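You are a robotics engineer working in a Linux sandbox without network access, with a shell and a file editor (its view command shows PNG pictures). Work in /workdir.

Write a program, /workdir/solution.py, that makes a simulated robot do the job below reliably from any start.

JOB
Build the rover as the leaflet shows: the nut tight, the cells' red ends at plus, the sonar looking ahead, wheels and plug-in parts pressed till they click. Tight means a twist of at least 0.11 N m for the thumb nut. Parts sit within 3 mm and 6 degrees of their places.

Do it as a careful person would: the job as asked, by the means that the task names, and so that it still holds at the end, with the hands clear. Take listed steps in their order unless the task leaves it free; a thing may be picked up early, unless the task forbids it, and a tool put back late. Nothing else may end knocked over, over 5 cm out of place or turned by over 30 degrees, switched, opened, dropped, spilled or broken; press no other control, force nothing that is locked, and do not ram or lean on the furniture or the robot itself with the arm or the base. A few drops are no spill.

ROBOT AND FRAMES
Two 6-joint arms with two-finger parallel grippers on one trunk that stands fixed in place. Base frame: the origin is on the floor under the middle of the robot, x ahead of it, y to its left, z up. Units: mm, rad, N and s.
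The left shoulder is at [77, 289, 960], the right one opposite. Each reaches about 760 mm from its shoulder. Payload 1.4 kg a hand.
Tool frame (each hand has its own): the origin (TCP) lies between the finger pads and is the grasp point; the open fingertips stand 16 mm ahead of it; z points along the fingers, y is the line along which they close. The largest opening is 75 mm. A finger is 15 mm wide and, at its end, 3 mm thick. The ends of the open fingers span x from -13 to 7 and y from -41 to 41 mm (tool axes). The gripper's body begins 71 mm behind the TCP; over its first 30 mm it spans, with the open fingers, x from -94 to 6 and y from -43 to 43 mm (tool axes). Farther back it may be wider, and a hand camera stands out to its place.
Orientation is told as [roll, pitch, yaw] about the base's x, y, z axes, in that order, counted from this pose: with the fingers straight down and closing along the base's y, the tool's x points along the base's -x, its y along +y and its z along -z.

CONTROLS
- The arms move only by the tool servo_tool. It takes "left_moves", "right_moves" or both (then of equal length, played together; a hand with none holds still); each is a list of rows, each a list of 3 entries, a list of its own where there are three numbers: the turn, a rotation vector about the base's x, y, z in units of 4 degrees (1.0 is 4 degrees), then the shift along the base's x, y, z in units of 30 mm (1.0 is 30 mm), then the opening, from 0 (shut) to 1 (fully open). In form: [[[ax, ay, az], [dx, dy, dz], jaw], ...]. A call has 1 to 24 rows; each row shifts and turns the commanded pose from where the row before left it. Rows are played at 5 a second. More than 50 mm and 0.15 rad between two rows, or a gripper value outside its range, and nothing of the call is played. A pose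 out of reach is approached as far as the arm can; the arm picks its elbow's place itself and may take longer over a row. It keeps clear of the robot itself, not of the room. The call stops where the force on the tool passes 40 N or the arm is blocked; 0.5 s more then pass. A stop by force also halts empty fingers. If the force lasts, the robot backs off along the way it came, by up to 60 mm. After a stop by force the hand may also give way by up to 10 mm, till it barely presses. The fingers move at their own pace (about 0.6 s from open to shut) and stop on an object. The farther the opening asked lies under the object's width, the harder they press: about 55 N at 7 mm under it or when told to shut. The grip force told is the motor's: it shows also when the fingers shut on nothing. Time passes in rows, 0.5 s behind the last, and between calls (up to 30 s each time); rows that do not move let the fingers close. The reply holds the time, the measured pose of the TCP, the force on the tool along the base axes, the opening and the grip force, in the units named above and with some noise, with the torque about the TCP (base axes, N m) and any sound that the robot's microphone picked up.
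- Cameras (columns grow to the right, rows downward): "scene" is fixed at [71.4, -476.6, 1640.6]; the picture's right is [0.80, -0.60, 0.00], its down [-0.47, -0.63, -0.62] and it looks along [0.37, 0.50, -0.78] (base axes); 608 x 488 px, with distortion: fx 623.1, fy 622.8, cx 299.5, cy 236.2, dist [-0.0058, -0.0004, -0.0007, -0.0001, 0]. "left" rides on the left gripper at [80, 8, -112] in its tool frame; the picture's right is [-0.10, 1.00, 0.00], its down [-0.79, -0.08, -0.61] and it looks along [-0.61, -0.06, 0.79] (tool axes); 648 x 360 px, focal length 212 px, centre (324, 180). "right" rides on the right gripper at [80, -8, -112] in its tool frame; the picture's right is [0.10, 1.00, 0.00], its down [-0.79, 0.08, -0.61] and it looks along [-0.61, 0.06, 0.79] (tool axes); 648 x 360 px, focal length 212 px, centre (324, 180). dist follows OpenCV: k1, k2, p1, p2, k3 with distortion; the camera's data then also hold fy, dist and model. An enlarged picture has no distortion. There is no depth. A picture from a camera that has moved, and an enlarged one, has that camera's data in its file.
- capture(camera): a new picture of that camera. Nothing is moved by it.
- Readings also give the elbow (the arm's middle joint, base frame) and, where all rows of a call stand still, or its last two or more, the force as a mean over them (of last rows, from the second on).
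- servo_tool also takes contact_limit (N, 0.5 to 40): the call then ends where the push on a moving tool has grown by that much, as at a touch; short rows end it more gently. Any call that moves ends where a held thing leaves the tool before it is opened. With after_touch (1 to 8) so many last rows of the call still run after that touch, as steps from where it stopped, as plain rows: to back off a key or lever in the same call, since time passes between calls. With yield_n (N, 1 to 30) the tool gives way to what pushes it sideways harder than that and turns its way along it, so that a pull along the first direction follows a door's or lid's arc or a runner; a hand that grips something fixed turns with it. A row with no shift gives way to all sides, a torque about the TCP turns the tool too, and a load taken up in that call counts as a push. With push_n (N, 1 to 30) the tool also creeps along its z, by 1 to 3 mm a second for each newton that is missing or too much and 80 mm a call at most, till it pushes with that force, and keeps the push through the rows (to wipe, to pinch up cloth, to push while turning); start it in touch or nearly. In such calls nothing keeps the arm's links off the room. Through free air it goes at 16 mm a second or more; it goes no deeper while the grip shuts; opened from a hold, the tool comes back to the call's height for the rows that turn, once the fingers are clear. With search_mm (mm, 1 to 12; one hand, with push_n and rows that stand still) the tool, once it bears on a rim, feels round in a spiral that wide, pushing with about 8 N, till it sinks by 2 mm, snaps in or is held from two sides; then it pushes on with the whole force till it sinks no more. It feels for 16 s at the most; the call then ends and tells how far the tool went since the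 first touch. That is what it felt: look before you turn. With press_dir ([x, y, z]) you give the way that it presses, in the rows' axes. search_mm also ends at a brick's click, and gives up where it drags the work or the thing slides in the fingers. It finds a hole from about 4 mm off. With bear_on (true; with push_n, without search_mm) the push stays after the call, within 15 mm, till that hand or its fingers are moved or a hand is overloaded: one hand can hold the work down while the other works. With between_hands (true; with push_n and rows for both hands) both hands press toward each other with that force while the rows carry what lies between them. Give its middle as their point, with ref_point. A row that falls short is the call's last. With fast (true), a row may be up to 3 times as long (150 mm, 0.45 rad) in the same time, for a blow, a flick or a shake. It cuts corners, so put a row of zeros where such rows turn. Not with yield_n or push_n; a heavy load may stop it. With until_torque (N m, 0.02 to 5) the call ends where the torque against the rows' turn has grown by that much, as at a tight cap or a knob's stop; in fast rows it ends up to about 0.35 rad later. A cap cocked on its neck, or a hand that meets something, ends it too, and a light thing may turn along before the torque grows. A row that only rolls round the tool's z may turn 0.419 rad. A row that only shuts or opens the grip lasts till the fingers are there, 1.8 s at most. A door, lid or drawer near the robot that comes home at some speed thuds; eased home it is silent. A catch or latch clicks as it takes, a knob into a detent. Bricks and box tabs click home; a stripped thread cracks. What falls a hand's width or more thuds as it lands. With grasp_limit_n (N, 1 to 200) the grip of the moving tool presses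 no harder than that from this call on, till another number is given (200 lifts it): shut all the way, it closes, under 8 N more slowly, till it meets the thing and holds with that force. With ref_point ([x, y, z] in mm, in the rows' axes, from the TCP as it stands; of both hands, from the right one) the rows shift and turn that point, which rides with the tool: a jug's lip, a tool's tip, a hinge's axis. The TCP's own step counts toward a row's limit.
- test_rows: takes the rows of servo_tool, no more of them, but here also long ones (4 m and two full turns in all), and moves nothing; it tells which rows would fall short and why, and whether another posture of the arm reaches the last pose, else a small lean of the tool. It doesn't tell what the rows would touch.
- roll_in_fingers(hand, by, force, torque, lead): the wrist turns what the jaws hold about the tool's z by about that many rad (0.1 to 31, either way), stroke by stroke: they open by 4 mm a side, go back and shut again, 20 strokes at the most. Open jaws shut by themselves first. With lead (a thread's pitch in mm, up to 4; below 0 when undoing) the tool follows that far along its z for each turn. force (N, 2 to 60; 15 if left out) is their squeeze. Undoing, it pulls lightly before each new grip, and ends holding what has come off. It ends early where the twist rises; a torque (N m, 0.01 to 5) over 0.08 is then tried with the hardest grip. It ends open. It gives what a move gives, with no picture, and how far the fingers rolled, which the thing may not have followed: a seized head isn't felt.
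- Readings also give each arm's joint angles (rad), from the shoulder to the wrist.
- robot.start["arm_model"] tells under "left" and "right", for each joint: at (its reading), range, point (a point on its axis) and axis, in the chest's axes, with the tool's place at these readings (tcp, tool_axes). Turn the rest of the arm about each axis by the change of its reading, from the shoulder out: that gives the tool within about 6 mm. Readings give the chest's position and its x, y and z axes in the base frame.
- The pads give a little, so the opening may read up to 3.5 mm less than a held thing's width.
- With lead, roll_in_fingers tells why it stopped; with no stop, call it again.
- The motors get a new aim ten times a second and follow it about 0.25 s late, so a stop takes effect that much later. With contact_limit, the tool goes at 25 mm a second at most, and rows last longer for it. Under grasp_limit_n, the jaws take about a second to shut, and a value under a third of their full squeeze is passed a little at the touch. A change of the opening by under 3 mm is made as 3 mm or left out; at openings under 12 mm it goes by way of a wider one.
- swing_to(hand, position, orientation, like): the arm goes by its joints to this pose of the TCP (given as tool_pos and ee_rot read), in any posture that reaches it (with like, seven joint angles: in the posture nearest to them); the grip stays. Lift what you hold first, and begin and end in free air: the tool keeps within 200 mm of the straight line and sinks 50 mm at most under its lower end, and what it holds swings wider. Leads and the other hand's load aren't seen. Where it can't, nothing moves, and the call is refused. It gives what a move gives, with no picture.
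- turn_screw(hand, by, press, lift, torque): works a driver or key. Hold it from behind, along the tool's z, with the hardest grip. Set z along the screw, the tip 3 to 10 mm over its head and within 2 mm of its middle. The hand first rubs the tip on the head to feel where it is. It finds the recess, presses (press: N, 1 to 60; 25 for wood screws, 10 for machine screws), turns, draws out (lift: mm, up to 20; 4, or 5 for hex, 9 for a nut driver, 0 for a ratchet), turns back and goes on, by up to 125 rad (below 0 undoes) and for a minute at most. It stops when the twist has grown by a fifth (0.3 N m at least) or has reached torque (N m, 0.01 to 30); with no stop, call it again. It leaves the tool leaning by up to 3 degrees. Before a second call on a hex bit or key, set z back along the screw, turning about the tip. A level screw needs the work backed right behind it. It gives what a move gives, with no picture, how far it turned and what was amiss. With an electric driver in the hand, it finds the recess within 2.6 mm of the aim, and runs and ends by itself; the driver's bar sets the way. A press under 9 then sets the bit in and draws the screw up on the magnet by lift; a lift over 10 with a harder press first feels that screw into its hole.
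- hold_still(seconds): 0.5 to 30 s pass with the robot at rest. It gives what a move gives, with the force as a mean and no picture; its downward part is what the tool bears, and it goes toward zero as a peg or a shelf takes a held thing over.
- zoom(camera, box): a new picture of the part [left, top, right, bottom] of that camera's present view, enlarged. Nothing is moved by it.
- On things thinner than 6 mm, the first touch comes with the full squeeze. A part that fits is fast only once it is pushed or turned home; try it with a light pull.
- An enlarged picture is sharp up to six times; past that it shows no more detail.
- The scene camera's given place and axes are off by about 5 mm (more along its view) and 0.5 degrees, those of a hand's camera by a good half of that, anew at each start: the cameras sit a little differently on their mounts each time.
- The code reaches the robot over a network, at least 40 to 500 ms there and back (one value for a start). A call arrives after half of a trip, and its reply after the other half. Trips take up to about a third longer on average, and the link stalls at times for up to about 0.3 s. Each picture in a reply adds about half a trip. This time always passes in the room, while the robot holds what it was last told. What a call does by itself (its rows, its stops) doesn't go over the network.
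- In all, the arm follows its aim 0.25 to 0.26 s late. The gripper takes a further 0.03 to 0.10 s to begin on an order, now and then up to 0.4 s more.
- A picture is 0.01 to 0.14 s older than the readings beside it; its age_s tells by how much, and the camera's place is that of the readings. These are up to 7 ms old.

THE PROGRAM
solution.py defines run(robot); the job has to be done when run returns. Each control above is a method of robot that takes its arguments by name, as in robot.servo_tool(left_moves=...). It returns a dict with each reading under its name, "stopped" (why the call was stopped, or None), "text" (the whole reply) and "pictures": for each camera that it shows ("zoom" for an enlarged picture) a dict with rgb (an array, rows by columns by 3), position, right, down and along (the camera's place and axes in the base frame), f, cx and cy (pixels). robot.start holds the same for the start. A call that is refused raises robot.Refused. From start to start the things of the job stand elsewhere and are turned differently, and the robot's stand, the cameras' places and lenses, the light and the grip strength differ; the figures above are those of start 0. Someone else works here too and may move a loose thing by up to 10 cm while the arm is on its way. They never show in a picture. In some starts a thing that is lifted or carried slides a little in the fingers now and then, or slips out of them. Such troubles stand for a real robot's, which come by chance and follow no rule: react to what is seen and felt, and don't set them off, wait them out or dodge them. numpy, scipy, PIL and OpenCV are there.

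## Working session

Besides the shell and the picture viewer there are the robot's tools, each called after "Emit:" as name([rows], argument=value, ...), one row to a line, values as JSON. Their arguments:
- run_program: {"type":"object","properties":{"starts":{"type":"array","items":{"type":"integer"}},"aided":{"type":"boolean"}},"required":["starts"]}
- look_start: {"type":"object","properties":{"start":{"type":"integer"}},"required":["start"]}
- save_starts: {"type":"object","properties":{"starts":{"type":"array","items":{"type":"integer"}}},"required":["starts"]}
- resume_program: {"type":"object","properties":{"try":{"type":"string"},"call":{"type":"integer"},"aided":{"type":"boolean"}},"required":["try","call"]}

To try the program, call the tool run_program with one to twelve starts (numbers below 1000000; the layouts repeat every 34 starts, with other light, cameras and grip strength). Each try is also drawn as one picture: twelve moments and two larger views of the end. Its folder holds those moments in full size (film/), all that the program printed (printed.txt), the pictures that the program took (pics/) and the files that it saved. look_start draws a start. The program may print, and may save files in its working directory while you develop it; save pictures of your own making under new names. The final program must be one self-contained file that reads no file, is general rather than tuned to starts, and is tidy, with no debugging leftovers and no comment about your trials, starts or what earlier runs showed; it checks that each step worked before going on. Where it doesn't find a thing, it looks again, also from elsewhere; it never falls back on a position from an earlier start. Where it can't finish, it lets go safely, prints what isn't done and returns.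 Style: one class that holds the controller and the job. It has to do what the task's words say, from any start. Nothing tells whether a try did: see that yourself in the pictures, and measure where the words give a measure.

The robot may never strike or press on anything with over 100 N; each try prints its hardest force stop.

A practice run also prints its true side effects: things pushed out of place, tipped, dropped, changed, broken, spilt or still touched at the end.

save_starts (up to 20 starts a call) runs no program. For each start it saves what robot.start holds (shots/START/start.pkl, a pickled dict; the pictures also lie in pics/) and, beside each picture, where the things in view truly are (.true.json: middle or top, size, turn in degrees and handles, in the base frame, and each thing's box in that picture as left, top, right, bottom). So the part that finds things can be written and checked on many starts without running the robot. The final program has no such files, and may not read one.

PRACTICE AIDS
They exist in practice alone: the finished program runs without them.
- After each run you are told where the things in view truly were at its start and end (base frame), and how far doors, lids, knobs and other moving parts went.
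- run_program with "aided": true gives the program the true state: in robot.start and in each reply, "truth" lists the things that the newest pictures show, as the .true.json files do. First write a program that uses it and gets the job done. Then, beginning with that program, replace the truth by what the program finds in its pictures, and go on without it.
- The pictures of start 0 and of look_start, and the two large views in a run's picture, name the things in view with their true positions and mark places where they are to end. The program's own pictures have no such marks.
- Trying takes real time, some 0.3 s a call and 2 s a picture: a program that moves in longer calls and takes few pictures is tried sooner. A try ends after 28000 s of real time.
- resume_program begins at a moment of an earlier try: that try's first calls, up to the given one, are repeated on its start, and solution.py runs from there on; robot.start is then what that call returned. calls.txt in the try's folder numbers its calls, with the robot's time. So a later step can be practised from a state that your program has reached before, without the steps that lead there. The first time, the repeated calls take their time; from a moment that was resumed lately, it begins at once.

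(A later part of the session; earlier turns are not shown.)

```bash
cd /workdir && cat src/f_motion.py
```

```text
# ---------------------------------------------------------------- the controller and the job

STIFFNESS = np.array([80e3, 80e3, 80e3, 10e3, 10e3, 10e3])
FRICTION = np.array([[-0.004, -0.025, -0.011, -0.008, -0.010, -0.007], [0.004, 0.020, 0.008, 0.008, 0.010, 0.008]])
LEADS = np.array([0.175, 0.175, 0.175, 0.48, 0.48, 0.48])
JERKS = np.array([0.003, 0.003, 0.006, 0.002, 0.0013, 0.002])
JOINT_CHOICES = np.array(list(itertools.product((0, 1), repeat=6))[1:])
HEADING, SHOULDER, WRIST = 0, 1, np.arange(6) > 2
SLACK = np.array([-0.0025, -0.0005, -0.0005, -0.0008, -0.0015, -0.0007])
SAG = np.array([0, 0.025, 0.025, 0.011, 0.009, 0])
CHASSIS_SLOTS = np.s_[60:64]
FOLDED = np.array([0.0, -0.1, 1.75, 1.25, 0.0, 0.0])
FULL_OPENING = 75.0
TIGHT = 0.24


class Setback(Exception):
    """A step that did not work and may be tried again."""


class Cramped(Setback):
    """A move that was not begun, as the robot itself is in its way."""


@dataclasses.dataclass(eq=False)
class Part:
    """A part with its pose on the table, its seat on the chassis, or its pose and width between the fingers.

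    floor is how high over the table it rests, or None if it does not lie flat on a known level.
    """

    kind: SimpleNamespace
    pose: np.ndarray
    floor: float = None
    seat: np.ndarray = None
    fast: bool = False
    has_clicked: bool = False
    proud: float = 0.0
    ends_told: bool = False
    held: np.ndarray = None
    taken: np.ndarray = None
    width: float = 0.0


class RoverBuilder:
    """Builds the rover with two soft arms, steering by the cameras on the hands."""

    def __init__(self, robot):
        self.robot, self.reading, self.heard = robot, dict(robot.start), ""
        self.arms = [arm_geometry(robot.start, side) for side in ("left", "right")]
        for k, (arm, side) in enumerate(zip(self.arms, ("left", "right"))):
            arm.side, arm.as_read = side, arm_geometry(robot.start, side)
            arm.joint_slots, arm.mount_slots, arm.base_slots = (np.s_[30 * k + a:30 * k + b] for a, b in ((0, 18), (18, 24), (24, 30)))
            arm.aim, arm.opening, arm.load, arm.trend = read_tool(robot.start, side), FULL_OPENING, None, np.zeros(6)
            arm.lens = picture(robot.start["pictures"][side])
            arm.mount, arm.table_tint = inverse(arm.aim) @ arm.lens.pose, None
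            arm.home = FOLDED + (np.sign(arm.root[1]) * 0.75, 0, 0, 0, 0, 0)
        # What is learnt on the way: the errors of each arm's joints, camera and base, then where the chassis lies.
        self.adopt(np.r_[np.tile(np.r_[np.zeros(6), SLACK, SAG, np.zeros(10), -0.013, 0], 2), 500, 0, 740, 0])
        doubts = np.r_[[0.012] * 3, [0.05] * 3, [0.001] * 6, 0.6 * SAG, [3] * 3, [0.005] * 3, [5] * 3, 0.005, 0.007, 0]
        causes = np.diag(np.r_[doubts, doubts, 100, 100, 20, 1])
        # A wrist that is out of true shows less at the fingertips than its lever would have it.
        causes[[24, 54], [3, 33]] = 250 * doubts[3]
        self.doubt = causes @ causes.T
        self.chassis, self.parts, self.lost_at, self.random = np.eye(4), [], None, np.random.default_rng(0)
        self.ready, self.bearable, self.tries = False, -1.0, 0
        self.ground = np.where(MAP_PLACES[..., 0] > 480, 300, 100).astype(np.float32)
        self.frames = np.zeros(MAP_SHAPE, np.float32)
        self.bare, self.wood, self.board, self.kept_clear = np.zeros((4, *MAP_SHAPE), bool)

    # ------------------------------------------------------------ where the hands are

    def adopt(self, learnt):
        self.learnt = learnt
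        for arm in self.arms:
            arm.base = nudged(frame(arm.root), learnt[arm.base_slots]) @ frame(-arm.root)

    def motors(self, arm):
        return arm.zero + arm.signs * np.array(self.reading[arm.side + "_joint angles"])[JOINTS]

    def command(self, arm):
        return solve(arm.as_read, arm.aim)[0]

    def bend(self, arm, angles, trend):
        return bends(arm, angles, trend) @ self.learnt[arm.joint_slots]

    def joints(self, arm):
        """The true joint angles."""
        motors = self.motors(arm)
        return motors + self.bend(arm, motors, arm.trend)

    def tool(self, arm):
        return links(arm, self.joints(arm))[0]

    def mount(self, arm):
        return nudged(arm.mount, self.learnt[arm.mount_slots])

    def width(self, arm):
        return self.reading[arm.side + "_width"]

    def force(self, arm):
        return np.array(self.reading.get(arm.side + "_mean force", self.reading[arm.side + "_wrist_force"]))

    def table(self):
        return self.learnt[CHASSIS_SLOTS][2]

    def feasible(self, arm, tools):
        """The true joint angles for tool poses, and how many rad they keep from the joints' ends, full stretch and the platform.

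        The pose as it truly is has to be within the arm's range as well as the pose as it is read.
        """
        angles = solve(arm, tools)[0]
        both = np.array([angles - self.learnt[arm.joint_slots][:6], solve(arm.as_read, tools)[0]])
        room = np.minimum(both - arm.limits[:, 0], arm.limits[:, 1] - both).min(axis=-1)
        room = np.minimum(room, both[..., 2] - 0.25).min(axis=0)
        near = (room > -0.1) & (tools[..., 0, 3] < PLATFORM[0] + 330)
        room[near] = np.minimum(room[near], (off_platform(arm.as_read, both[:, near]).min(axis=0) - 18) / 100)
        return angles, room

    # ------------------------------------------------------------ moving

    def note(self, reply):
        self.reading = reply
        self.heard += str(reply.get("heard", ""))

    def clicked(self):
        """Whether something has snapped home in this step, and nothing has popped out since."""
        return self.heard.rfind("snap") > self.heard.rfind("pop")

    def nears_robot(self, arm, commands):
        """Whether a series of commands closes in on the platform or the other arm."""
        other = self.partner(arm)
        gaps = np.minimum(off_platform(arm.as_read, commands),
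                          clearance(arm.as_read, commands, other.as_read, np.array([self.motors(other), self.command(other)])))
        return gaps.min() < min(22, gaps[0] - 1)

    def send(self, commands, still=0, **options):
        """Play equally long lists of joint commands, given as (arm, list) pairs, and then rows that stand still."""
        rows, cramped = [], False
        for arm, angles in commands:
            allowed = np.clip(np.reshape(angles, (-1, 6)), arm.limits[:, 0] + 0.03, arm.limits[:, 1] - 0.03)
            allowed[:, 2] = np.maximum(allowed[:, 2], 0.15)
            aims = [arm.aim, *links(arm.as_read, allowed)[0]]
            rows.append([gap(a, b) for a, b in zip(aims, aims[1:])] + [np.zeros(6)] * still)
            cramped = cramped or self.nears_robot(arm, np.vstack([self.command(arm), allowed]))
        steps = np.array(rows)
        sizes = np.maximum(np.linalg.norm(steps[..., :3], axis=-1) / 48, np.linalg.norm(steps[..., 3:], axis=-1) / 0.145)
        cuts = np.maximum(1, np.ceil(sizes.max(axis=0))).astype(int)
        steps = np.repeat(steps / cuts[:, None], cuts, axis=1)
        for first in range(0, steps.shape[1], 24):
            parts = list(zip((arm for arm, _ in commands), steps[:, first:first + 24]))
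            moves = {arm.side + "_moves": [[(s[3:] / np.radians(4)).tolist(), (s[:3] / 30).tolist(), arm.opening / FULL_OPENING]
                                           for s in part] for arm, part in parts}
            # A row that falls short would leave the commanded pose unknown.
            if cramped and "fall short" in self.robot.test_rows(**moves)["text"]:
                self.tell("cramped")
                raise Cramped("the arm would come too near the robot itself")
            for arm, part in parts:
                arm.aim = functools.reduce(nudged, part, arm.aim)
            self.note(self.robot.servo_tool(**moves, **options))
            if self.reading["stopped"]:
                self.halted([arm for arm, _ in commands], self.reading["stopped"])

    def halted(self, arms, reason):
        """After a stop: let go of whatever is part of the rover, and get clear of it."""
        fixed = [arm for arm in self.arms if arm.opening < self.width(arm) - 3 and (not arm.load or arm.load.seat is not None)]
        for arm in fixed:
            arm.opening, arm.load = min(FULL_OPENING, self.width(arm) + 12), None
        if fixed:
            self.note(self.robot.servo_tool(**{arm.side + "_moves": [[[0, 0, 0], [0, 0, 0], arm.opening / FULL_OPENING]] * 4
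                                               for arm in fixed}))
        for arm in arms:
            self.free(arm)
        raise Setback(reason)

    def free(self, arm):
        """After a call that leaves the commanded pose unknown: rise into free air and command a known one."""
        for _ in range(4):
            low = read_tool(self.reading, arm.side)[2, 3]
            rise = [[[0, 0, 0], [0, 0, 0.5], arm.opening / FULL_OPENING]] * 4
            self.note(self.robot.servo_tool(**{arm.side + "_moves": rise}))
            if read_tool(self.reading, arm.side)[2, 3] > low + 30:
                break
        arm.aim = read_tool(self.reading, arm.side)
        self.swing(arm, self.motors(arm))

    def swing(self, arm, motors):
        """Command joint angles outright. Rows only add to the commanded pose, which so drifts over time."""
        aim = links(arm.as_read, motors)[0]
        orientation = Rotation.from_matrix(aim[:3, :3] @ DOWN).as_euler("xyz")
        try:
            self.note(self.robot.swing_to(hand=arm.side, position=aim[:3, 3].tolist(), orientation=orientation.tolist(),
                                          like=list(self.reading[arm.side + "_joint angles"])))
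            arm.aim = aim
        except self.robot.Refused:
            pass

    def eased(self, arm):
        """The command that holds the arm where it is, with no heavy joint about to slip."""
        motors = self.motors(arm)
        return np.clip(self.command(arm), *motors + FRICTION * (2, 0.6, 0.6, 0.8, 2, 2))

    def commands(self, arm, path):
        """Commands that take the joints along a path of true angles, leading each by what its friction needs.

        The first of them only takes up the friction, so that the joints set off together.
        """
        here, command, result = self.joints(arm), self.eased(arm), []
        for angles in path:
            moving = np.abs(angles - here) > 0.0003
            arm.trend = np.where(moving, np.sign(angles - here), arm.trend)
            for at in [angles] if result else [here, angles]:
                lead = np.where(arm.trend > 0, FRICTION[1], FRICTION[0]) - self.bend(arm, at - self.learnt[arm.joint_slots][:6], arm.trend)
                command = np.where(moving, at + lead, command)
                result.append(command)
            here = np.where(moving, angles, here)
        return result

    def straight(self, arm, goal, step):
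        """True joint angles along the straight way to a tool pose, at most step mm apart."""
        start = self.tool(arm)
        way = gap(start, goal)
        n = int(max(np.linalg.norm(way[:3]) / step, np.linalg.norm(way[3:]) / 0.1)) + 1
        return solve(arm, np.array([nudged(start, way * (k + 1) / n) for k in range(n)]))[0]

    def follow(self, arm, path, still=2):
        self.send([(arm, self.commands(arm, path))], still)

    def glide(self, arm, goal, step=12, still=2):
        self.follow(arm, self.straight(arm, goal, step), still)

    def best_step(self, arm, point, miss, weights, choices):
        """The joint step against a miss at a point. The joints move in jerks, so only those that help are used."""
        effects = choices[:, None] * (weights @ jacobian(arm, self.joints(arm), point))
        normal = effects.transpose(0, 2, 1) @ effects + 80 * np.eye(6)
        steps = -np.linalg.solve(normal, (weights @ miss @ effects)[..., None])[..., 0]
        left = np.sum((weights @ miss + np.einsum("nij,nj->ni", effects, steps)) ** 2, axis=1)
        return steps[np.argmin(left + np.sum((effects * JERKS) ** 2, axis=(1, 2)) + 80 * np.sum(steps ** 2, axis=1))]

    def trim(self, arm, measure, point, ways, mm, along, tries=9, wrist_only=False):
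        """Correct a miss at a point of the tool till it is within so many mm beside some ways, and along them.

        The wrist's joints always take a run-up from the same side, so that their friction is the same each time.
        """
        weights, marks, boost = (6 if wrist_only else 32) * np.eye(6), np.full(6, np.nan), np.zeros(6)
        choices = JOINT_CHOICES[:7] if wrist_only else JOINT_CHOICES
        free = np.linalg.pinv(ways) @ ways
        weights[:3, :3] = np.eye(3) - (1 - min(0.6, mm / along)) * free
        for leeway in np.linspace(1, 2, tries):
            miss = measure() / leeway
            if np.linalg.norm(miss[:3]) > 40:
                self.halted([arm], "the arm does not follow its commands")
            if (np.linalg.norm([miss[:3] - free @ miss[:3], free @ miss[:3], miss[3:]], axis=1) < (mm, along, 0.035)).all():
                return True
            before, miss = self.joints(arm), miss * leeway
            step = self.best_step(arm, carry(self.tool(arm), point), miss, weights, choices)
            fine, wrist = np.abs(step).max() < 0.025, WRIST & (np.abs(step) > 0.0004)
            ends = self.commands(arm, [before + step + np.sign(step) * boost])
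            rows = np.linspace(*ends, int(np.linalg.norm(miss[:3]) / 4) + 3)
            if fine:
                fresh = self.motors(arm) + step + FRICTION[1]
                marks = np.where(wrist, np.where(np.isnan(marks), fresh, marks + step), marks)
                run_up = np.c_[[1, 1, 0.3, 0.1, 0]] * (FRICTION[0] - FRICTION[1] - 0.004 - np.maximum(step, 0))
                rows = np.where(wrist, marks + run_up, ends[0] + np.c_[[0, 0, 0.4, 0.8, 1]] * (ends[1] - ends[0]))
                arm.trend = np.where(wrist, 1.0, arm.trend)
            else:
                marks[:] = np.nan
            self.send([(arm, rows)], 1)
            self.tell("trim", fine, step, self.joints(arm) - before)
            boost = (boost + 0.003) * (~WRIST & (step != 0) & ((self.joints(arm) - before) * step < 0.25 * step ** 2))
        return False

    def settle(self, arm, goal, mm=1.5, along=2.0):
        """Come down to a tool pose by the arm's own readings."""
        if apart(self.tool(arm), goal)[0] > 10:
            self.glide(arm, shifted(goal, 2 * Z), 10)
        self.trim(arm, lambda: gap(goal @ frame(TIP), self.tool(arm) @ frame(TIP)), TIP, [Z], mm, along, 5)

    def arc(self, arm, joint, point, toward):
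        """The way that a point goes when one joint alone moves it, which is the steadiest move of the arm."""
        way = unit(jacobian(arm, self.joints(arm), point)[:3, joint])
        return way * np.sign(way @ toward)

    def sweep(self, arm, joint, mm, toward):
        """Move the tool so many mm by one joint alone."""
        angles = self.joints(arm)
        motion = jacobian(arm, angles, self.tool(arm)[:3, 3])[:3, joint]
        step = mm / np.linalg.norm(motion) * np.sign(motion @ toward)
        self.follow(arm, angles + np.linspace(0, step, 4)[1:, None] * np.eye(6)[joint])

    def grip(self, arm, opening, **options):
        still = 3 if abs(opening - self.width(arm)) < 15 and not options else 6
        arm.opening = float(np.clip(opening, 0, FULL_OPENING))
        self.send([(arm, [])], still, **options)

    def joint_path(self, arm, corners):
        """Joint angles through the corners, spaced so that each is one row from the last."""
        path = []
        for a, b in zip(corners, corners[1:]):
            tools = links(arm, np.linspace(a, b, 9))[0]
            mm, degrees = np.max([apart(p, q) for p, q in zip(tools, tools[1:])], axis=0) * 8
            path += list(np.linspace(a, b, int(max(mm / 40, degrees / 7.5)) + 2)[1:])

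    def travel(self, arm, goal, still=2):
        """Go through free air to true joint angles, drawing the arm up and in as far as the things on the way need."""
        other = self.partner(arm)
        if np.abs(self.joints(other) - other.home).max() > 0.15:
            self.route(other, other.home, 0)
        self.route(arm, goal, still)

    def partner(self, arm):
        return self.arms[arm is self.arms[0]]

    def route(self, arm, goal, still):
        start, heights, other = self.joints(arm), grown(self.heights(), 14), self.partner(arm)
        points = np.vstack(hand_points(max(arm.opening, self.width(arm))))
        if arm.load:
            points = np.vstack([points, carry(arm.load.held, arm.load.kind.shape.corners[::3])])

        def room(path):
            tools, joints, _ = links(arm, path)
            wrists = joints[:, 3:5] - 60 * Z
            return np.min([headroom(heights, tools, points), (wrists[..., 2] - heights[cells_of(wrists)]).min(axis=1),
                           clearance(arm, path, other, self.joints(other)[None]) - 12, off_platform(arm, path) - 12], axis=0)

        def drawn(angles, share):
            return angles + share * (FOLDED - angles) * (0, 1, 1, 1, share, 0)

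        enough, best = min(20, room(np.array([start, goal])).min() - 2), None
        for share in (0, 0.1, 0.2, 0.35, 0.5, 0.75, 1):
            path = self.joint_path(arm, [start, drawn(start, share), drawn(goal, share), goal] if share else [start, goal])
            rooms = room(np.vstack([path, (path[1:] + path[:-1]) / 2]))
            mark = min(rooms.min() - enough, np.percentile(rooms, 40) - (20 if len(path) > 4 else enough))
            if best is None or mark > best[0]:
                best = mark, path
            if mark >= 0:
                break
        self.swing(arm, self.command(arm))
        self.follow(arm, best[1], still)
        if still and np.abs(self.command(arm) - self.motors(arm)).max() > 0.1:
            self.halted([arm], "the arm did not get where it was sent")

    def lift(self, arm, mm, still=0):
        """Rise straight up, as far toward mm as the arm reaches."""
        tool = self.tool(arm)
        goals = np.array([shifted(tool, h * Z) for h in np.linspace(mm, 0.25 * mm, 4)])
        self.glide(arm, goals[np.argmax(self.feasible(arm, goals)[1] > -0.05)], 10, still)

    def pushing(self, arm, angles, point, force):
        """What to add to the commands for the hand to push with a force at a point."""
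        return force @ jacobian(arm, angles, point)[:3] / STIFFNESS

    def strength(self, arm, angles, points, way):
        """For postures, the hardest push at a point that can be given for a moment, and the hardest that can be kept up.

        The robot takes itself for blocked where a joint lags too far, or where the tool still does at the end of a call.
        """
        tools, joints, axes = links(arm, angles)
        per_newton = np.cross(axes, points[..., None, :] - joints) @ way / STIFFNESS
        leads = np.arange(1, 44)[:, None] * per_newton[..., None, :]
        aims = links(arm, angles[..., None, :] + leads)[0]
        brief = (np.abs(leads) < LEADS).all(axis=-1) & (self.feasible(arm, aims)[1] > 0.02)
        lasting = brief & (np.linalg.norm(aims[..., :3, 3] - tools[..., None, :3, 3], axis=-1) < 90)
        return np.logical_and.accumulate([brief, lasting], axis=-1).sum(axis=-1)

    def heights(self, *without):
        """A map of how high things stand."""
        heights = self.ground + np.float32(self.table())
        stamp(heights, CHASSIS, self.chassis)
        for part in self.parts:
            if part not in without and not any(arm.load is part for arm in self.arms):
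                stamp(heights, part.kind.shape, self.pose_of(part))
        return heights

    def pose_of(self, part):
        return part.pose if part.seat is None else self.chassis @ part.seat
```

```bash
cd /workdir && cat src/j_steps.py
```

```text
    # ------------------------------------------------------------ work for two hands

    def bracing(self, arm, points, obstacles, force):
        """Tool poses for shut fingers to press down with a force at one of the points, with their costs, best first."""
        turns = np.array(list(itertools.product(range(0, 360, 20), (0, 15, 30, 45, 55, 65), range(0, 360, 30))))
        axes = Rotation.from_euler("ZYZ", turns, degrees=True).as_matrix() @ DOWN
        tips = np.array([frame(point, a) for point in points for a in axes])
        costs = self.costs(arm, frame(12 * Z) @ tips @ frame(-TIP), 0, obstacles) + 3 * (1 + tips[:, 2, 2])
        best = np.argsort(costs)[:min(400, np.isfinite(costs).sum())]
        tools = tips[best] @ frame(-TIP)
        most = self.strength(arm, solve(arm, tools)[0], tips[best, :3, 3], -Z)[0]
        costs = costs[best] + np.maximum(0, force - most) / 2 + self.whim(len(best))
        return tools[np.argsort(costs)], np.sort(costs)

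    def plan_strokes(self, nut):
        """The arm that turns the nut, its poses on the chassis through a stroke, and the other arm's pose."""
        obstacles, best = self.obstacles(nut), (np.inf, None)
        ring = np.array([nut.seat @ frame((0, 0, -2), turn(Z, -a) @ DOWN) @ frame(-TIP) for a in range(0, 720, 10)])
        for arm in self.arms:
            other, costs = self.partner(arm), self.costs(arm, self.chassis @ ring, 36, obstacles)
            braces, brace_costs = self.bracing(other, carry(self.chassis, [(-20, MIDDLE, DECK), (0, FRONT, DECK + 6)]), obstacles, 18)
            angles = solve(arm, self.chassis @ ring)[0]
            rooms = np.array([clearance(other, solve(other, braces)[0], arm, at[None]) for at in angles[:36]] * 2)
            for first, count in itertools.product(range(36), (7, 10, 13, 16)):
                stroke = np.s_[first:first + count]
                room = rooms[stroke].min(axis=0)
                total = costs[stroke].max() + brace_costs + np.where(room > 25, np.maximum(0, 70 - room) / 15, np.inf) + 24 / count
                if len(total) and total.min() < best[0]:
                    best = total.min(), (arm, ring[stroke], braces[total.argmin()])
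                    self.facts = arm.side, count, round(total.min(), 1), round(room[total.argmin()])
        if best[1] is None:
            raise Setback("there is no room to turn the nut")
        return best[1]

    def hold_down(self, arm, goal):
        """Press the chassis on the table with shut fingers."""
        arm.opening, point = 0.0, carry(goal, TIP)
        self.travel(arm, solve(arm, shifted(goal, 35 * Z))[0], 2)
        self.settle(arm, shifted(goal, 10 * Z), 3, 5)
        self.glide(arm, shifted(goal, -8 * Z), 4, 1)
        self.push(arm, point, np.linspace(0, -min(15, 0.7 * self.loaded(arm, point, -Z).lasting) * Z, 7))

    def twist(self, arm):
        """The torque with which a hand turns clockwise, the friction of its wrist included."""
        return self.reading[arm.side + "_moment"][2]

    def nut_is_down(self, arm, nut):
        """Whether the nut may have reached its seat."""
        seen = self.see_seated(self.sight_chassis(arm, self.pose_of(nut)[:3, 3], 5, 2, 110), nut)
        return not seen.seated or nut.proud < 0.3

    def stroke(self, arm, poses, firm):
        """Take the nut at the first of the poses and turn it through the others; gives the highest twist.

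        A light grip slips before the thread can come to harm. A firm one goes in small steps, and ends once the nut is tight.
        """
        if np.greater(apart(self.tool(arm), self.chassis @ poses[0]), (9, 15)).any():
            self.lift(arm, 25)
            self.route(arm, solve(arm, shifted(self.chassis @ poses[0], 25 * Z))[0], 2)
        self.settle(arm, self.chassis @ poses[0], 1.5, 1.5)
        self.grip(arm, 0, grasp_limit_n=200 if firm else 10)
        shift = gap(self.chassis @ poses[0], self.tool(arm))[:3] * (1, 1, 0) - 2 * Z
        path, twist = solve(arm, np.array([shifted(self.chassis @ pose, shift) for pose in poses]))[0], 0
        for done in range(1, len(path)) if firm else [len(path) - 1]:
            self.follow(arm, path[done if firm else 1:done + 1], 1)
            twist = max(twist, self.twist(arm))
            if twist > TIGHT:
                break
        self.tell("twist", firm, done, round(twist, 2), self.width(arm), self.heard)
        self.grip(arm, 38)
        self.swing(arm, self.motors(arm))
        self.follow(arm, solve(arm, np.array([shifted(self.chassis @ pose, 2 * Z) for pose in poses[:done][::-1]]))[0], 2)
        return twist

    def tighten(self, nut):
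        """Run the nut down and tighten it with one hand, while the other keeps the chassis from turning along."""
        arm, poses, brace = self.plan_strokes(nut)
        other, twist, stiff = self.partner(arm), 0, 0
        self.hold_down(other, brace)
        arm.opening = 38.0
        self.route(arm, solve(arm, shifted(self.chassis @ poses[0], 25 * Z))[0], 2)
        for _ in range(360 // len(poses)):
            firm = self.nut_is_down(arm, nut) or twist > 0.1
            twist = self.stroke(arm, poses, firm)
            stiff += firm and twist > 0.17
            if tight := stiff > 2 or (firm and twist > TIGHT):
                break
        self.lift(arm, 45)
        self.relax(other)
        self.lift(other, 45)
        self.inspect(nut, self.sight_chassis(arm, self.pose_of(nut)[:3, 3], 5, 2, 110))
        nut.fast = tight and nut.proud < 1
        if not nut.fast:
            raise Setback("the nut is not tight")

    def together(self, paths):
        """Follow a path of true joint angles with each arm at the same time."""
        commands = [np.array(self.commands(arm, path)) for arm, path in zip(self.arms, paths)]
        rows = np.arange(max(map(len, commands)))
        self.send([(arm, angles[np.minimum(rows, len(angles) - 1)]) for arm, angles in zip(self.arms, commands)], 2)

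    def plan_squeeze(self, wheels):
        """For each arm, the wheel on its side and the tool's pose in that wheel's frame from which it pushes hardest."""
        obstacles, grips = self.obstacles(*wheels), []
        poses = np.array([frame(-5 * lean[:, 2], lean @ turn(Y, tilt) @ turn(Z, spin) @ DOWN) @ frame(-TIP)
                          for lean in (turn(X, a) for a in range(-30, 31, 10)) for tilt in range(30, 60, 5) for spin in (0, 180)])
        for arm, wheel in zip(self.arms, sorted(wheels, key=lambda wheel: -self.pose_of(wheel)[1, 3])):
            pose = self.pose_of(wheel) @ frame(wheel.proud * X)
            costs = np.maximum(*(self.costs(arm, pose @ frame(mm * X) @ poses, 54, obstacles) for mm in (0, 22)))
            if np.isinf(costs.min()):
                raise Setback("there is no room to press the wheels")
            most, lasting = self.strength(arm, solve(arm, pose @ poses)[0], pose[:3, 3], -pose[:3, 0])
            costs -= np.minimum(40, most) / 4 + lasting / 20 + self.whim(len(costs))
            grips.append((arm, wheel, poses[costs.argmin()]))
        return grips

    def see_wheels(self, wheels):
        self.loosen_chassis(3, 2)
        for wheel in wheels:
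            wheel.fast = False
            self.inspect(wheel, self.view_seat(wheel, 0))

    def squeeze_wheels(self, wheels):
        """Take a wheel in each hand and press both home at once, each hand holding against the other."""
        self.see_wheels(wheels)
        grips = self.plan_squeeze(wheels)

        def beside(wheel, hold, mm, up=0):
            return shifted(self.pose_of(wheel) @ frame((wheel.proud + mm) * X) @ hold, up * Z)

        def part_hands(mm, up):
            self.together([self.straight(arm, shifted(self.tool(arm), mm * self.pose_of(wheel)[:3, 0] + up * Z), 6)
                           for arm, wheel, _ in grips])

        self.route(self.arms[1], self.arms[1].home, 0)
        for arm, wheel, hold in grips:
            arm.opening = 58.0
            self.route(arm, solve(arm, beside(wheel, hold, 26, 40))[0], 3)
            self.settle(arm, beside(wheel, hold, 22), 2, 2)
            self.see_chassis(self.photo(arm, self.pose_of(wheel)[:3, 3], 170), 4, 1)
            self.glide(arm, beside(wheel, hold, 0, 1), 5)
            self.settle(arm, beside(wheel, hold, 0), 1.5, 2)
        for arm in self.arms:
            arm.opening = 0.0
        self.send([(arm, []) for arm in self.arms], 6, grasp_limit_n=200)
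        self.tell("gripped", [self.width(arm) for arm in self.arms])
        if all(abs(self.width(arm) - 42) < 2.5 for arm in self.arms):
            pushes = [self.loaded(arm, self.pose_of(wheel)[:3, 3], -self.pose_of(wheel)[:3, 0]) for arm, wheel, _ in grips]
            try:
                self.bear_till_snap(pushes, WHEEL.push, 8)
            finally:
                for wheel in wheels:
                    wheel.has_clicked |= self.clicked()
            for _ in range(2):
                self.relax(*self.arms)
            # A light pull draws out a wheel that has not clicked.
            part_hands(2, 0)
        for arm in self.arms:
            arm.opening = 58.0
        self.send([(arm, []) for arm in self.arms], 4)
        part_hands(25, 10)
        for arm in self.arms:
            self.lift(arm, 50)
        self.see_wheels(wheels)
        for wheel in wheels:
            wheel.fast = wheel.has_clicked and sum(wheel.proud for wheel in wheels) < 1.2
        if not all(wheel.fast for wheel in wheels):
            raise Setback("a wheel is not pressed home")

    def press_home(self, part):
        """Press a part that stands proud of its seat with the fingertips."""
        self.inspect(part)
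        top = self.pose_of(part)[:3, 3] + part.kind.size[2] / 2 * Z
        options = [(arm, *self.bracing(arm, [top], self.obstacles(), 1.35 * part.kind.push)) for arm in self.arms]
        options = [(costs[0], arm, tools[0]) for arm, tools, costs in options if len(tools)]
        if not options:
            raise Setback(f"there is no room to press the {part.kind.name}")
        _, arm, tool = min(options, key=lambda option: option[0])
        tool, arm.opening = inverse(self.chassis) @ tool, 5.0
        self.travel(arm, solve(arm, shifted(self.chassis @ tool, 30 * Z))[0], 3)
        self.sight_chassis(arm, top)
        self.settle(arm, shifted(self.chassis @ tool, (4 + max(0, part.proud)) * Z), 1, 2)
        self.sweep(arm, SHOULDER, 9, -Z)
        self.press(arm, top, part.kind)
        self.relax(arm)
        self.lift(arm, 45)
        if not self.clicked():
            self.inspect(part, self.sight_chassis(arm, top))
            if part.proud > 1.5 or (part.kind.push and not part.has_clicked):
                self.unseat(part, shifted(self.pose_of(part), 2 * Z), "does not go home")
        part.fast = part.has_clicked = True
```

```bash
cd /workdir && cat src/i_handle.py
```

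```text
    # ------------------------------------------------------------ taking and putting

    def see_part(self, pic, part, mm, degrees):
        """Look for a part that lies within so many mm and degrees of where it was last seen, or failing that nearby."""
        flat, others = part.floor is not None, self.scenery(pic, part)
        guess = laid_flat(part.kind, part.pose, self.table() + part.floor) if flat else part.pose

        def sought(mm, degrees):
            return self.match(pic, part.kind.shape, guess, others, (mm, mm, 0.8 if flat else 2),
                              (0.5, 0.5, degrees) if flat else degrees, seek=2.5 * mm,
                              turns=10 * np.arange(-(degrees // 8), degrees // 8 + 1))

        seen = sought(mm, degrees)
        if seen.score < 0.7 and (moved := sought(12, 24)).score > max(seen.score + 0.12, part.kind.likeness):
            seen = moved
        self.tell("part", part, pic, seen, guess)
        if seen.score > 0.75 * part.kind.likeness:
            part.pose = seen.pose
        return seen.score > 0.75 * part.kind.likeness

    def see_load(self, pic, doubt=0.12):
        """Find how the part sits between the fingers: as it was taken, unless a slide fits better by more than doubt.

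        The picture tells little of a shift along the line of sight, so a slide is taken to be mostly downward.
        """
        part, across = pic.arm.load, pic.tool[:3, 1]
        pose = pic.tool @ part.taken

        def sought(way, mm, degrees):
            side = unit(np.cross(across, way))
            return self.match(pic, part.kind.shape, pose, self.scenery(pic, part), mm, (1, degrees, 1),
                              np.c_[side, across, np.cross(side, across)], seek=2 * max(mm))

        seen = sought(pose[:3, 3] - pic.pose[:3, 3], (0.8, 0.4, 0.25), 2)
        if seen.mark + doubt < 0.92 and (slid := sought(Z, (1.3, 0.4, 4), 10)).mark > max(seen.mark + doubt, part.kind.likeness):
            seen, part.taken = slid, inverse(pic.tool) @ slid.pose
            self.tell("slid", round(slid.score, 2), np.round(gap(pose, slid.pose) * (1, 1, 1, 57, 57, 57), 1))
        self.tell("load", part, pic, seen)
        part.held = inverse(pic.tool) @ seen.pose if seen.score > 0.8 * part.kind.likeness else part.taken

    def eye_load(self, arm, **options):
        self.check_load(arm)
        self.see_load(self.photo(arm, carry(self.tool(arm), arm.load.held[:3, 3]), 50 + arm.load.kind.size.max()), **options)
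        arm.load.taken = arm.load.held

    def take(self, part, move):
        arm, hold, kind = move.arm, move.hold, part.kind
        part.pose, arm.opening = frame(part.pose[:3, 3], move.start[:3, :3]), min(FULL_OPENING, hold.width + 12)

        def above(mm):
            return shifted(part.pose @ hold.pose, mm * Z)

        self.travel(arm, solve(arm, above(30))[0], 3)
        if not self.see_part(self.photo(arm, part.pose[:3, 3], 90), part, 4, 8):
            self.lose(part, "is not where it was")
        self.settle(arm, above(kind.depth + 4 + (kind.shape.corners @ upward(part.pose)).max()), 2.5, 6)
        self.settle(arm, above(0))
        if self.see_part(self.photo(arm, part.pose[:3, 3], 70), part, 1.5, 2):
            self.settle(arm, above(0))
        held = inverse(self.tool(arm)) @ part.pose
        across = held[:3, :3] @ hold.pose[:3, 1]
        part.taken = part.held = nudged(held, np.r_[-held[1, 3] * Y, np.cross(across, Y)])
        self.grip(arm, 0, grasp_limit_n=200)
        self.tell("grip", part, hold.width, self.width(arm), gap(inverse(hold.pose), part.held))
        if not -4.5 < self.width(arm) - hold.width < 1.5:
            self.let_go(arm, hold.width + 12)
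            self.lose(part, "was missed by the fingers")
        arm.load, part.width = part, self.width(arm)
        self.lift(arm, 40, 2)
        self.eye_load(arm)

    def let_go(self, arm, opening):
        self.grip(arm, opening)
        arm.load = None
        self.lift(arm, 45)

    def lose(self, part, how):
        self.parts.remove(part)
        self.lost_at = self.pose_of(part)[:3, 3]
        raise Setback(f"the {part.kind.name} {how}")

    def check_load(self, arm):
        if self.width(arm) < arm.load.width - 4:
            part, arm.load = arm.load, None
            part.pose = self.tool(arm) @ part.held
            self.lose(part, "slipped out of the fingers")

    def put_down(self, part, move):
        arm = move.arm
        self.travel(arm, solve(arm, shifted(move.goal @ inverse(part.held), 25 * Z))[0], 3)
        self.eye_load(arm)
        goal = move.goal @ inverse(part.held)
        self.settle(arm, shifted(goal, 4 * Z), 3, 3)
        self.glide(arm, shifted(goal, -3 * Z), 2)
        self.push(arm, move.goal[:3, 3], [-Z, -2 * Z])
        self.relax(arm)
        part.pose, part.floor = move.goal, 0.0
        self.let_go(arm, part.width + 11)
        if not self.see_part(self.photo(arm, part.pose[:3, 3], 80), part, 3, 8):
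            self.lose(part, "is not where it was put")

    def set_aside(self, arm):
        """Put a load down on the table much as it is held."""
        part = arm.load
        obstacles, pose = self.obstacles(part), self.tool(arm) @ part.held
        poses, costs = resting_poses(part.kind, upward(pose), self.free_spots(part, obstacles))
        poses = poses.reshape(-1, 4, 4)
        costs = costs.ravel() + self.costs(arm, poses @ inverse(part.held), part.width + 8, obstacles)
        if np.isinf(costs.min()):
            raise Setback(f"there is no room to put the {part.kind.name} down")
        self.put_down(part, SimpleNamespace(arm=arm, goal=poses[costs.argmin()]))

    def sight_load(self, arm, seat):
        """By how much the load misses a pose in the chassis's frame."""
        self.check_load(arm)
        self.see_load(self.sight_chassis(arm, carry(self.chassis, seat[:3, 3]), span=110))
        miss = gap(seat, inverse(self.chassis) @ self.tool(arm) @ arm.load.held)
        self.tell("miss", arm.load, miss)
        return miss

    def line_up(self, arm, pose, ways, mm, along, **options):
        """Hold the load at a pose in the chassis's frame, by sight."""
        def measure():
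            return np.kron(np.eye(2), self.chassis[:3, :3]) @ self.sight_load(arm, pose)

        return self.trim(arm, measure, arm.load.held[:3, 3], ways, mm, along, **options)

    def approach(self, arm, pose, ways, mm, along):
        self.glide(arm, shifted(self.chassis @ pose @ inverse(arm.load.held), 3 * Z), 6, 1)
        return self.line_up(arm, pose, ways, mm, along)

    def lower_in(self, arm, mouth):
        """Line the load up over the mouth of its seat, let it down by the shoulder alone, and wiggle it in."""
        point = carry(self.chassis, mouth[:3, 3])
        down = self.arc(arm, SHOULDER, point, -Z)
        if self.approach(arm, shifted(mouth, -4 * down @ self.chassis[:3, :3]), [down], 0.6, 2.2):
            self.sweep(arm, SHOULDER, 9, -Z)
            circle = [2 * turn(Z, degrees)[0] - 3 * Z for degrees in range(0, 600, 60)]
            self.push(arm, point, [-1.5 * Z, -3 * Z, *circle, -4 * Z])

    def slide_on(self, arm, mouth):
        """Stand a wheel on the table, raise it from there to its shaft by the wrist, and sweep it on to that."""
        point, inward, axes = carry(self.chassis, mouth[:3, 3]), way_in(WHEEL, mouth), self.chassis[:3, :3]
        down, across = self.arc(arm, SHOULDER, point, -Z), self.arc(arm, HEADING, point, axes @ inward)
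        start = shifted(mouth, 0.7 * inward + 0.2 * Z - 10 * across @ axes)
        self.approach(arm, shifted(start, -4 * down @ axes), [down, across], 1.2, 2.5)
        self.sweep(arm, SHOULDER, self.sight_load(arm, mouth)[2] + 4, -Z)
        # A new grip takes the wheel's pressure off the table.
        self.grip(arm, arm.load.width + 5)
        self.grip(arm, 0)
        self.eye_load(arm, doubt=-0.1)
        self.line_up(arm, start, [across], 0.3, 7, tries=6, wrist_only=True)
        miss = self.sight_load(arm, mouth)[:3]
        for _ in range(3):
            if miss @ inward < 0:
                self.sweep(arm, HEADING, 4 - miss @ inward / (across @ axes @ inward), across)
            else:
                side = np.cross(Z, axes @ inward)
                self.push(arm, point, [1.5 * axes @ inward + np.cos(a) * side + np.sin(a) * Z for a in range(10)] + [axes @ inward])
            miss = self.sight_load(arm, mouth)[:3]
            if miss @ inward > 1.4:
                return self.glide(arm, shifted(self.tool(arm), (12.5 - miss @ inward) * axes @ inward), 2)
            if miss @ inward > -1 and np.linalg.norm(np.cross(miss, inward)) > 1.5:
                return

    def enter(self, arm, seat):
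        """Bring the load into the mouth of its seat. Where it lands beside that, draw back and aim anew.

        Later aims differ mostly along the line of sight, in which the part's place in the fingers is least sure.
        """
        kind, drift, inward = arm.load.kind, np.zeros(3), way_in(arm.load.kind, seat)
        mouth = shifted(seat, -kind.travel * inward)
        self.sight_load(arm, mouth)
        sight = unit((mouth[:3, 3] - (inverse(self.chassis) @ self.tool(arm) @ self.mount(arm))[:3, 3]) * (inward == 0))
        for mm in (0, 0, 0.9, -0.9, 1.6, -1.6, 0.5, -0.5):
            (self.slide_on if kind is WHEEL else self.lower_in)(arm, shifted(mouth, mm * sight + drift))
            miss = self.sight_load(arm, mouth)[:3]
            self.tell("force", self.force(arm), self.chassis[:2, 3])
            if self.clicked() or (miss @ inward > kind.bite and np.linalg.norm(np.cross(miss, inward)) < 2.5):
                return
            drift = (0.5 * drift - 0.3 * np.clip(miss - mm * sight, -2, 2) + self.random.normal(0, 0.25, 3)) * (inward == 0) * (1, 1, 0)
            self.relax(arm)
            self.glide(arm, shifted(self.tool(arm), -8 * self.chassis[:3, :3] @ inward), 4, 0)
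        raise Setback(f"the {kind.name} does not go in")

    def push(self, arm, point, forces):
        """Add forces to the push at a point, one for each row."""
        self.send([(arm, self.command(arm) + self.pushing(arm, self.joints(arm), point, np.array(forces)))], 1)

    def bear(self, pushes, start, peak):
        """Raise the force of each push from start to a peak, and ease it off to one that can be kept up; gives that."""
        end = min(peak, *(push.lasting for push in pushes))
        ramp = np.r_[np.linspace(start, peak, int(abs(peak - start) / 3) + 2)[1:], [peak] * 3, np.linspace(peak, end, 4)[1:] if end < peak else []]
        self.send([(push.arm, push.base + np.outer(ramp, push.per_newton)) for push in pushes])
        self.tell("bear", peak, end, [round(np.linalg.norm(self.force(push.arm))) for push in pushes])
        return end

    def bear_till_snap(self, pushes, usual, beyond=0):
        """Push harder step by step till there is a snap, and so much beyond; at most twice the usual force, if the arms can."""
        force, most = 4, min(2 * usual, *(push.most for push in pushes))
        with contextlib.suppress(Cramped):
            for peak in (*range(usual // 2, most, 3), most):
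                force = self.bear(pushes, force, peak)
                if self.clicked():
                    return beyond and self.bear(pushes, force, min(peak + beyond, most))

    def loaded(self, arm, point, way):
        angles = self.joints(arm)
        most, lasting = self.strength(arm, angles, point, way)
        return SimpleNamespace(arm=arm, base=self.motors(arm), per_newton=self.pushing(arm, angles, point, way),
                               most=most, lasting=lasting)

    def press(self, arm, point, kind):
        """Push a part down at a point, till it clicks if it is one that does."""
        self.push(arm, point, [-2 * Z, -4 * Z])
        if kind.push and not self.clicked():
            self.bear_till_snap([self.loaded(arm, point, -Z)], kind.push)

    def relax(self, *arms):
        """Take the push off the hands, leaving them where they are."""
        self.send([(arm, np.linspace(self.command(arm), self.motors(arm), 7)[1:]) for arm in arms], 1)

    def seat(self, part, move):
        """Put the load in its seat, and press it home unless it is one that takes both hands."""
        arm, kind = move.arm, part.kind
        seat = inverse(move.chassis) @ move.goal
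        inward = way_in(kind, seat)
        above = shifted(seat, 14 * Z - (kind.travel + 5) * inward + (kind is WHEEL) * (16 * Z - 4 * inward))
        self.travel(arm, solve(arm, self.chassis @ above @ inverse(part.held))[0], 3)
        self.enter(arm, seat)
        home, part.seat = self.chassis @ seat, min(kind.seats, key=lambda listed: apart(listed, seat)[0])
        if kind not in (NUT, WHEEL):
            self.glide(arm, shifted(home @ inverse(part.held), -2 * Z), 3, 1)
            self.press(arm, home[:3, 3], kind)
        self.relax(arm)
        self.let_go(arm, part.width + 8)
        self.loosen_chassis(1, 0.5)
        part.fast = part.has_clicked = self.clicked() and kind.push > 0
        if not part.fast:
            self.inspect(part, self.sight_chassis(arm, home[:3, 3]))
            part.fast = kind in (MOTOR, CLAMP) and part.proud < 1.5

    def see_seated(self, pic, part):
        """Look for a part in its seat, and note how far it stands proud of that."""
        kind, inward = part.kind, way_in(part.kind, part.seat)
        proud = 0 if part.fast else 4 if kind in (NUT, WHEEL) else 2
        seen = self.match(pic, kind.shape, self.chassis @ shifted(part.seat, -proud * inward), self.scenery(pic, part),
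                          0.7 + (proud + 1) * np.abs(inward), 2.5, self.chassis[:3, :3], seek=3 + proud)
        miss = gap(part.seat, inverse(self.chassis) @ seen.pose)
        self.tell("inspect", part, pic, seen, miss)
        part.proud, seen.shown = -miss[:3] @ inward, seen.score > 0.8 * kind.likeness
        seen.seated = seen.shown and np.linalg.norm(np.cross(miss[:3], inward)) < 3.5 and -2.5 < part.proud < kind.travel - 1.5
        return seen

    def inspect(self, part, pic=None):
        """Make sure that a part is in its seat, looking from up to three sides."""
        for pic in (pic, None, None):
            seen = self.see_seated(pic or self.view_seat(part), part)
            if seen.seated:
                return
        if not seen.shown:
            self.lose(part, "is not in its seat")
        self.unseat(part, seen.pose, "is beside its seat")

    def view_seat(self, part, slant=0.7):
        """A picture of a part's seat from above, slanting to some side."""
        place, best = self.pose_of(part)[:3, 3], Z + slant * unit(self.random.normal(size=3) * (1, 1, 0))
        return self.sight_chassis(self.look_from(place, 170, 350, lambda ways: ways @ best), place, 5, 2)

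    def unseat(self, part, pose, how):
        part.pose, part.floor, part.seat, part.fast, part.has_clicked = pose, None, None, False, False
        raise Setback(f"the {part.kind.name} {how}")

    def tell(self, *args):
        pass
```

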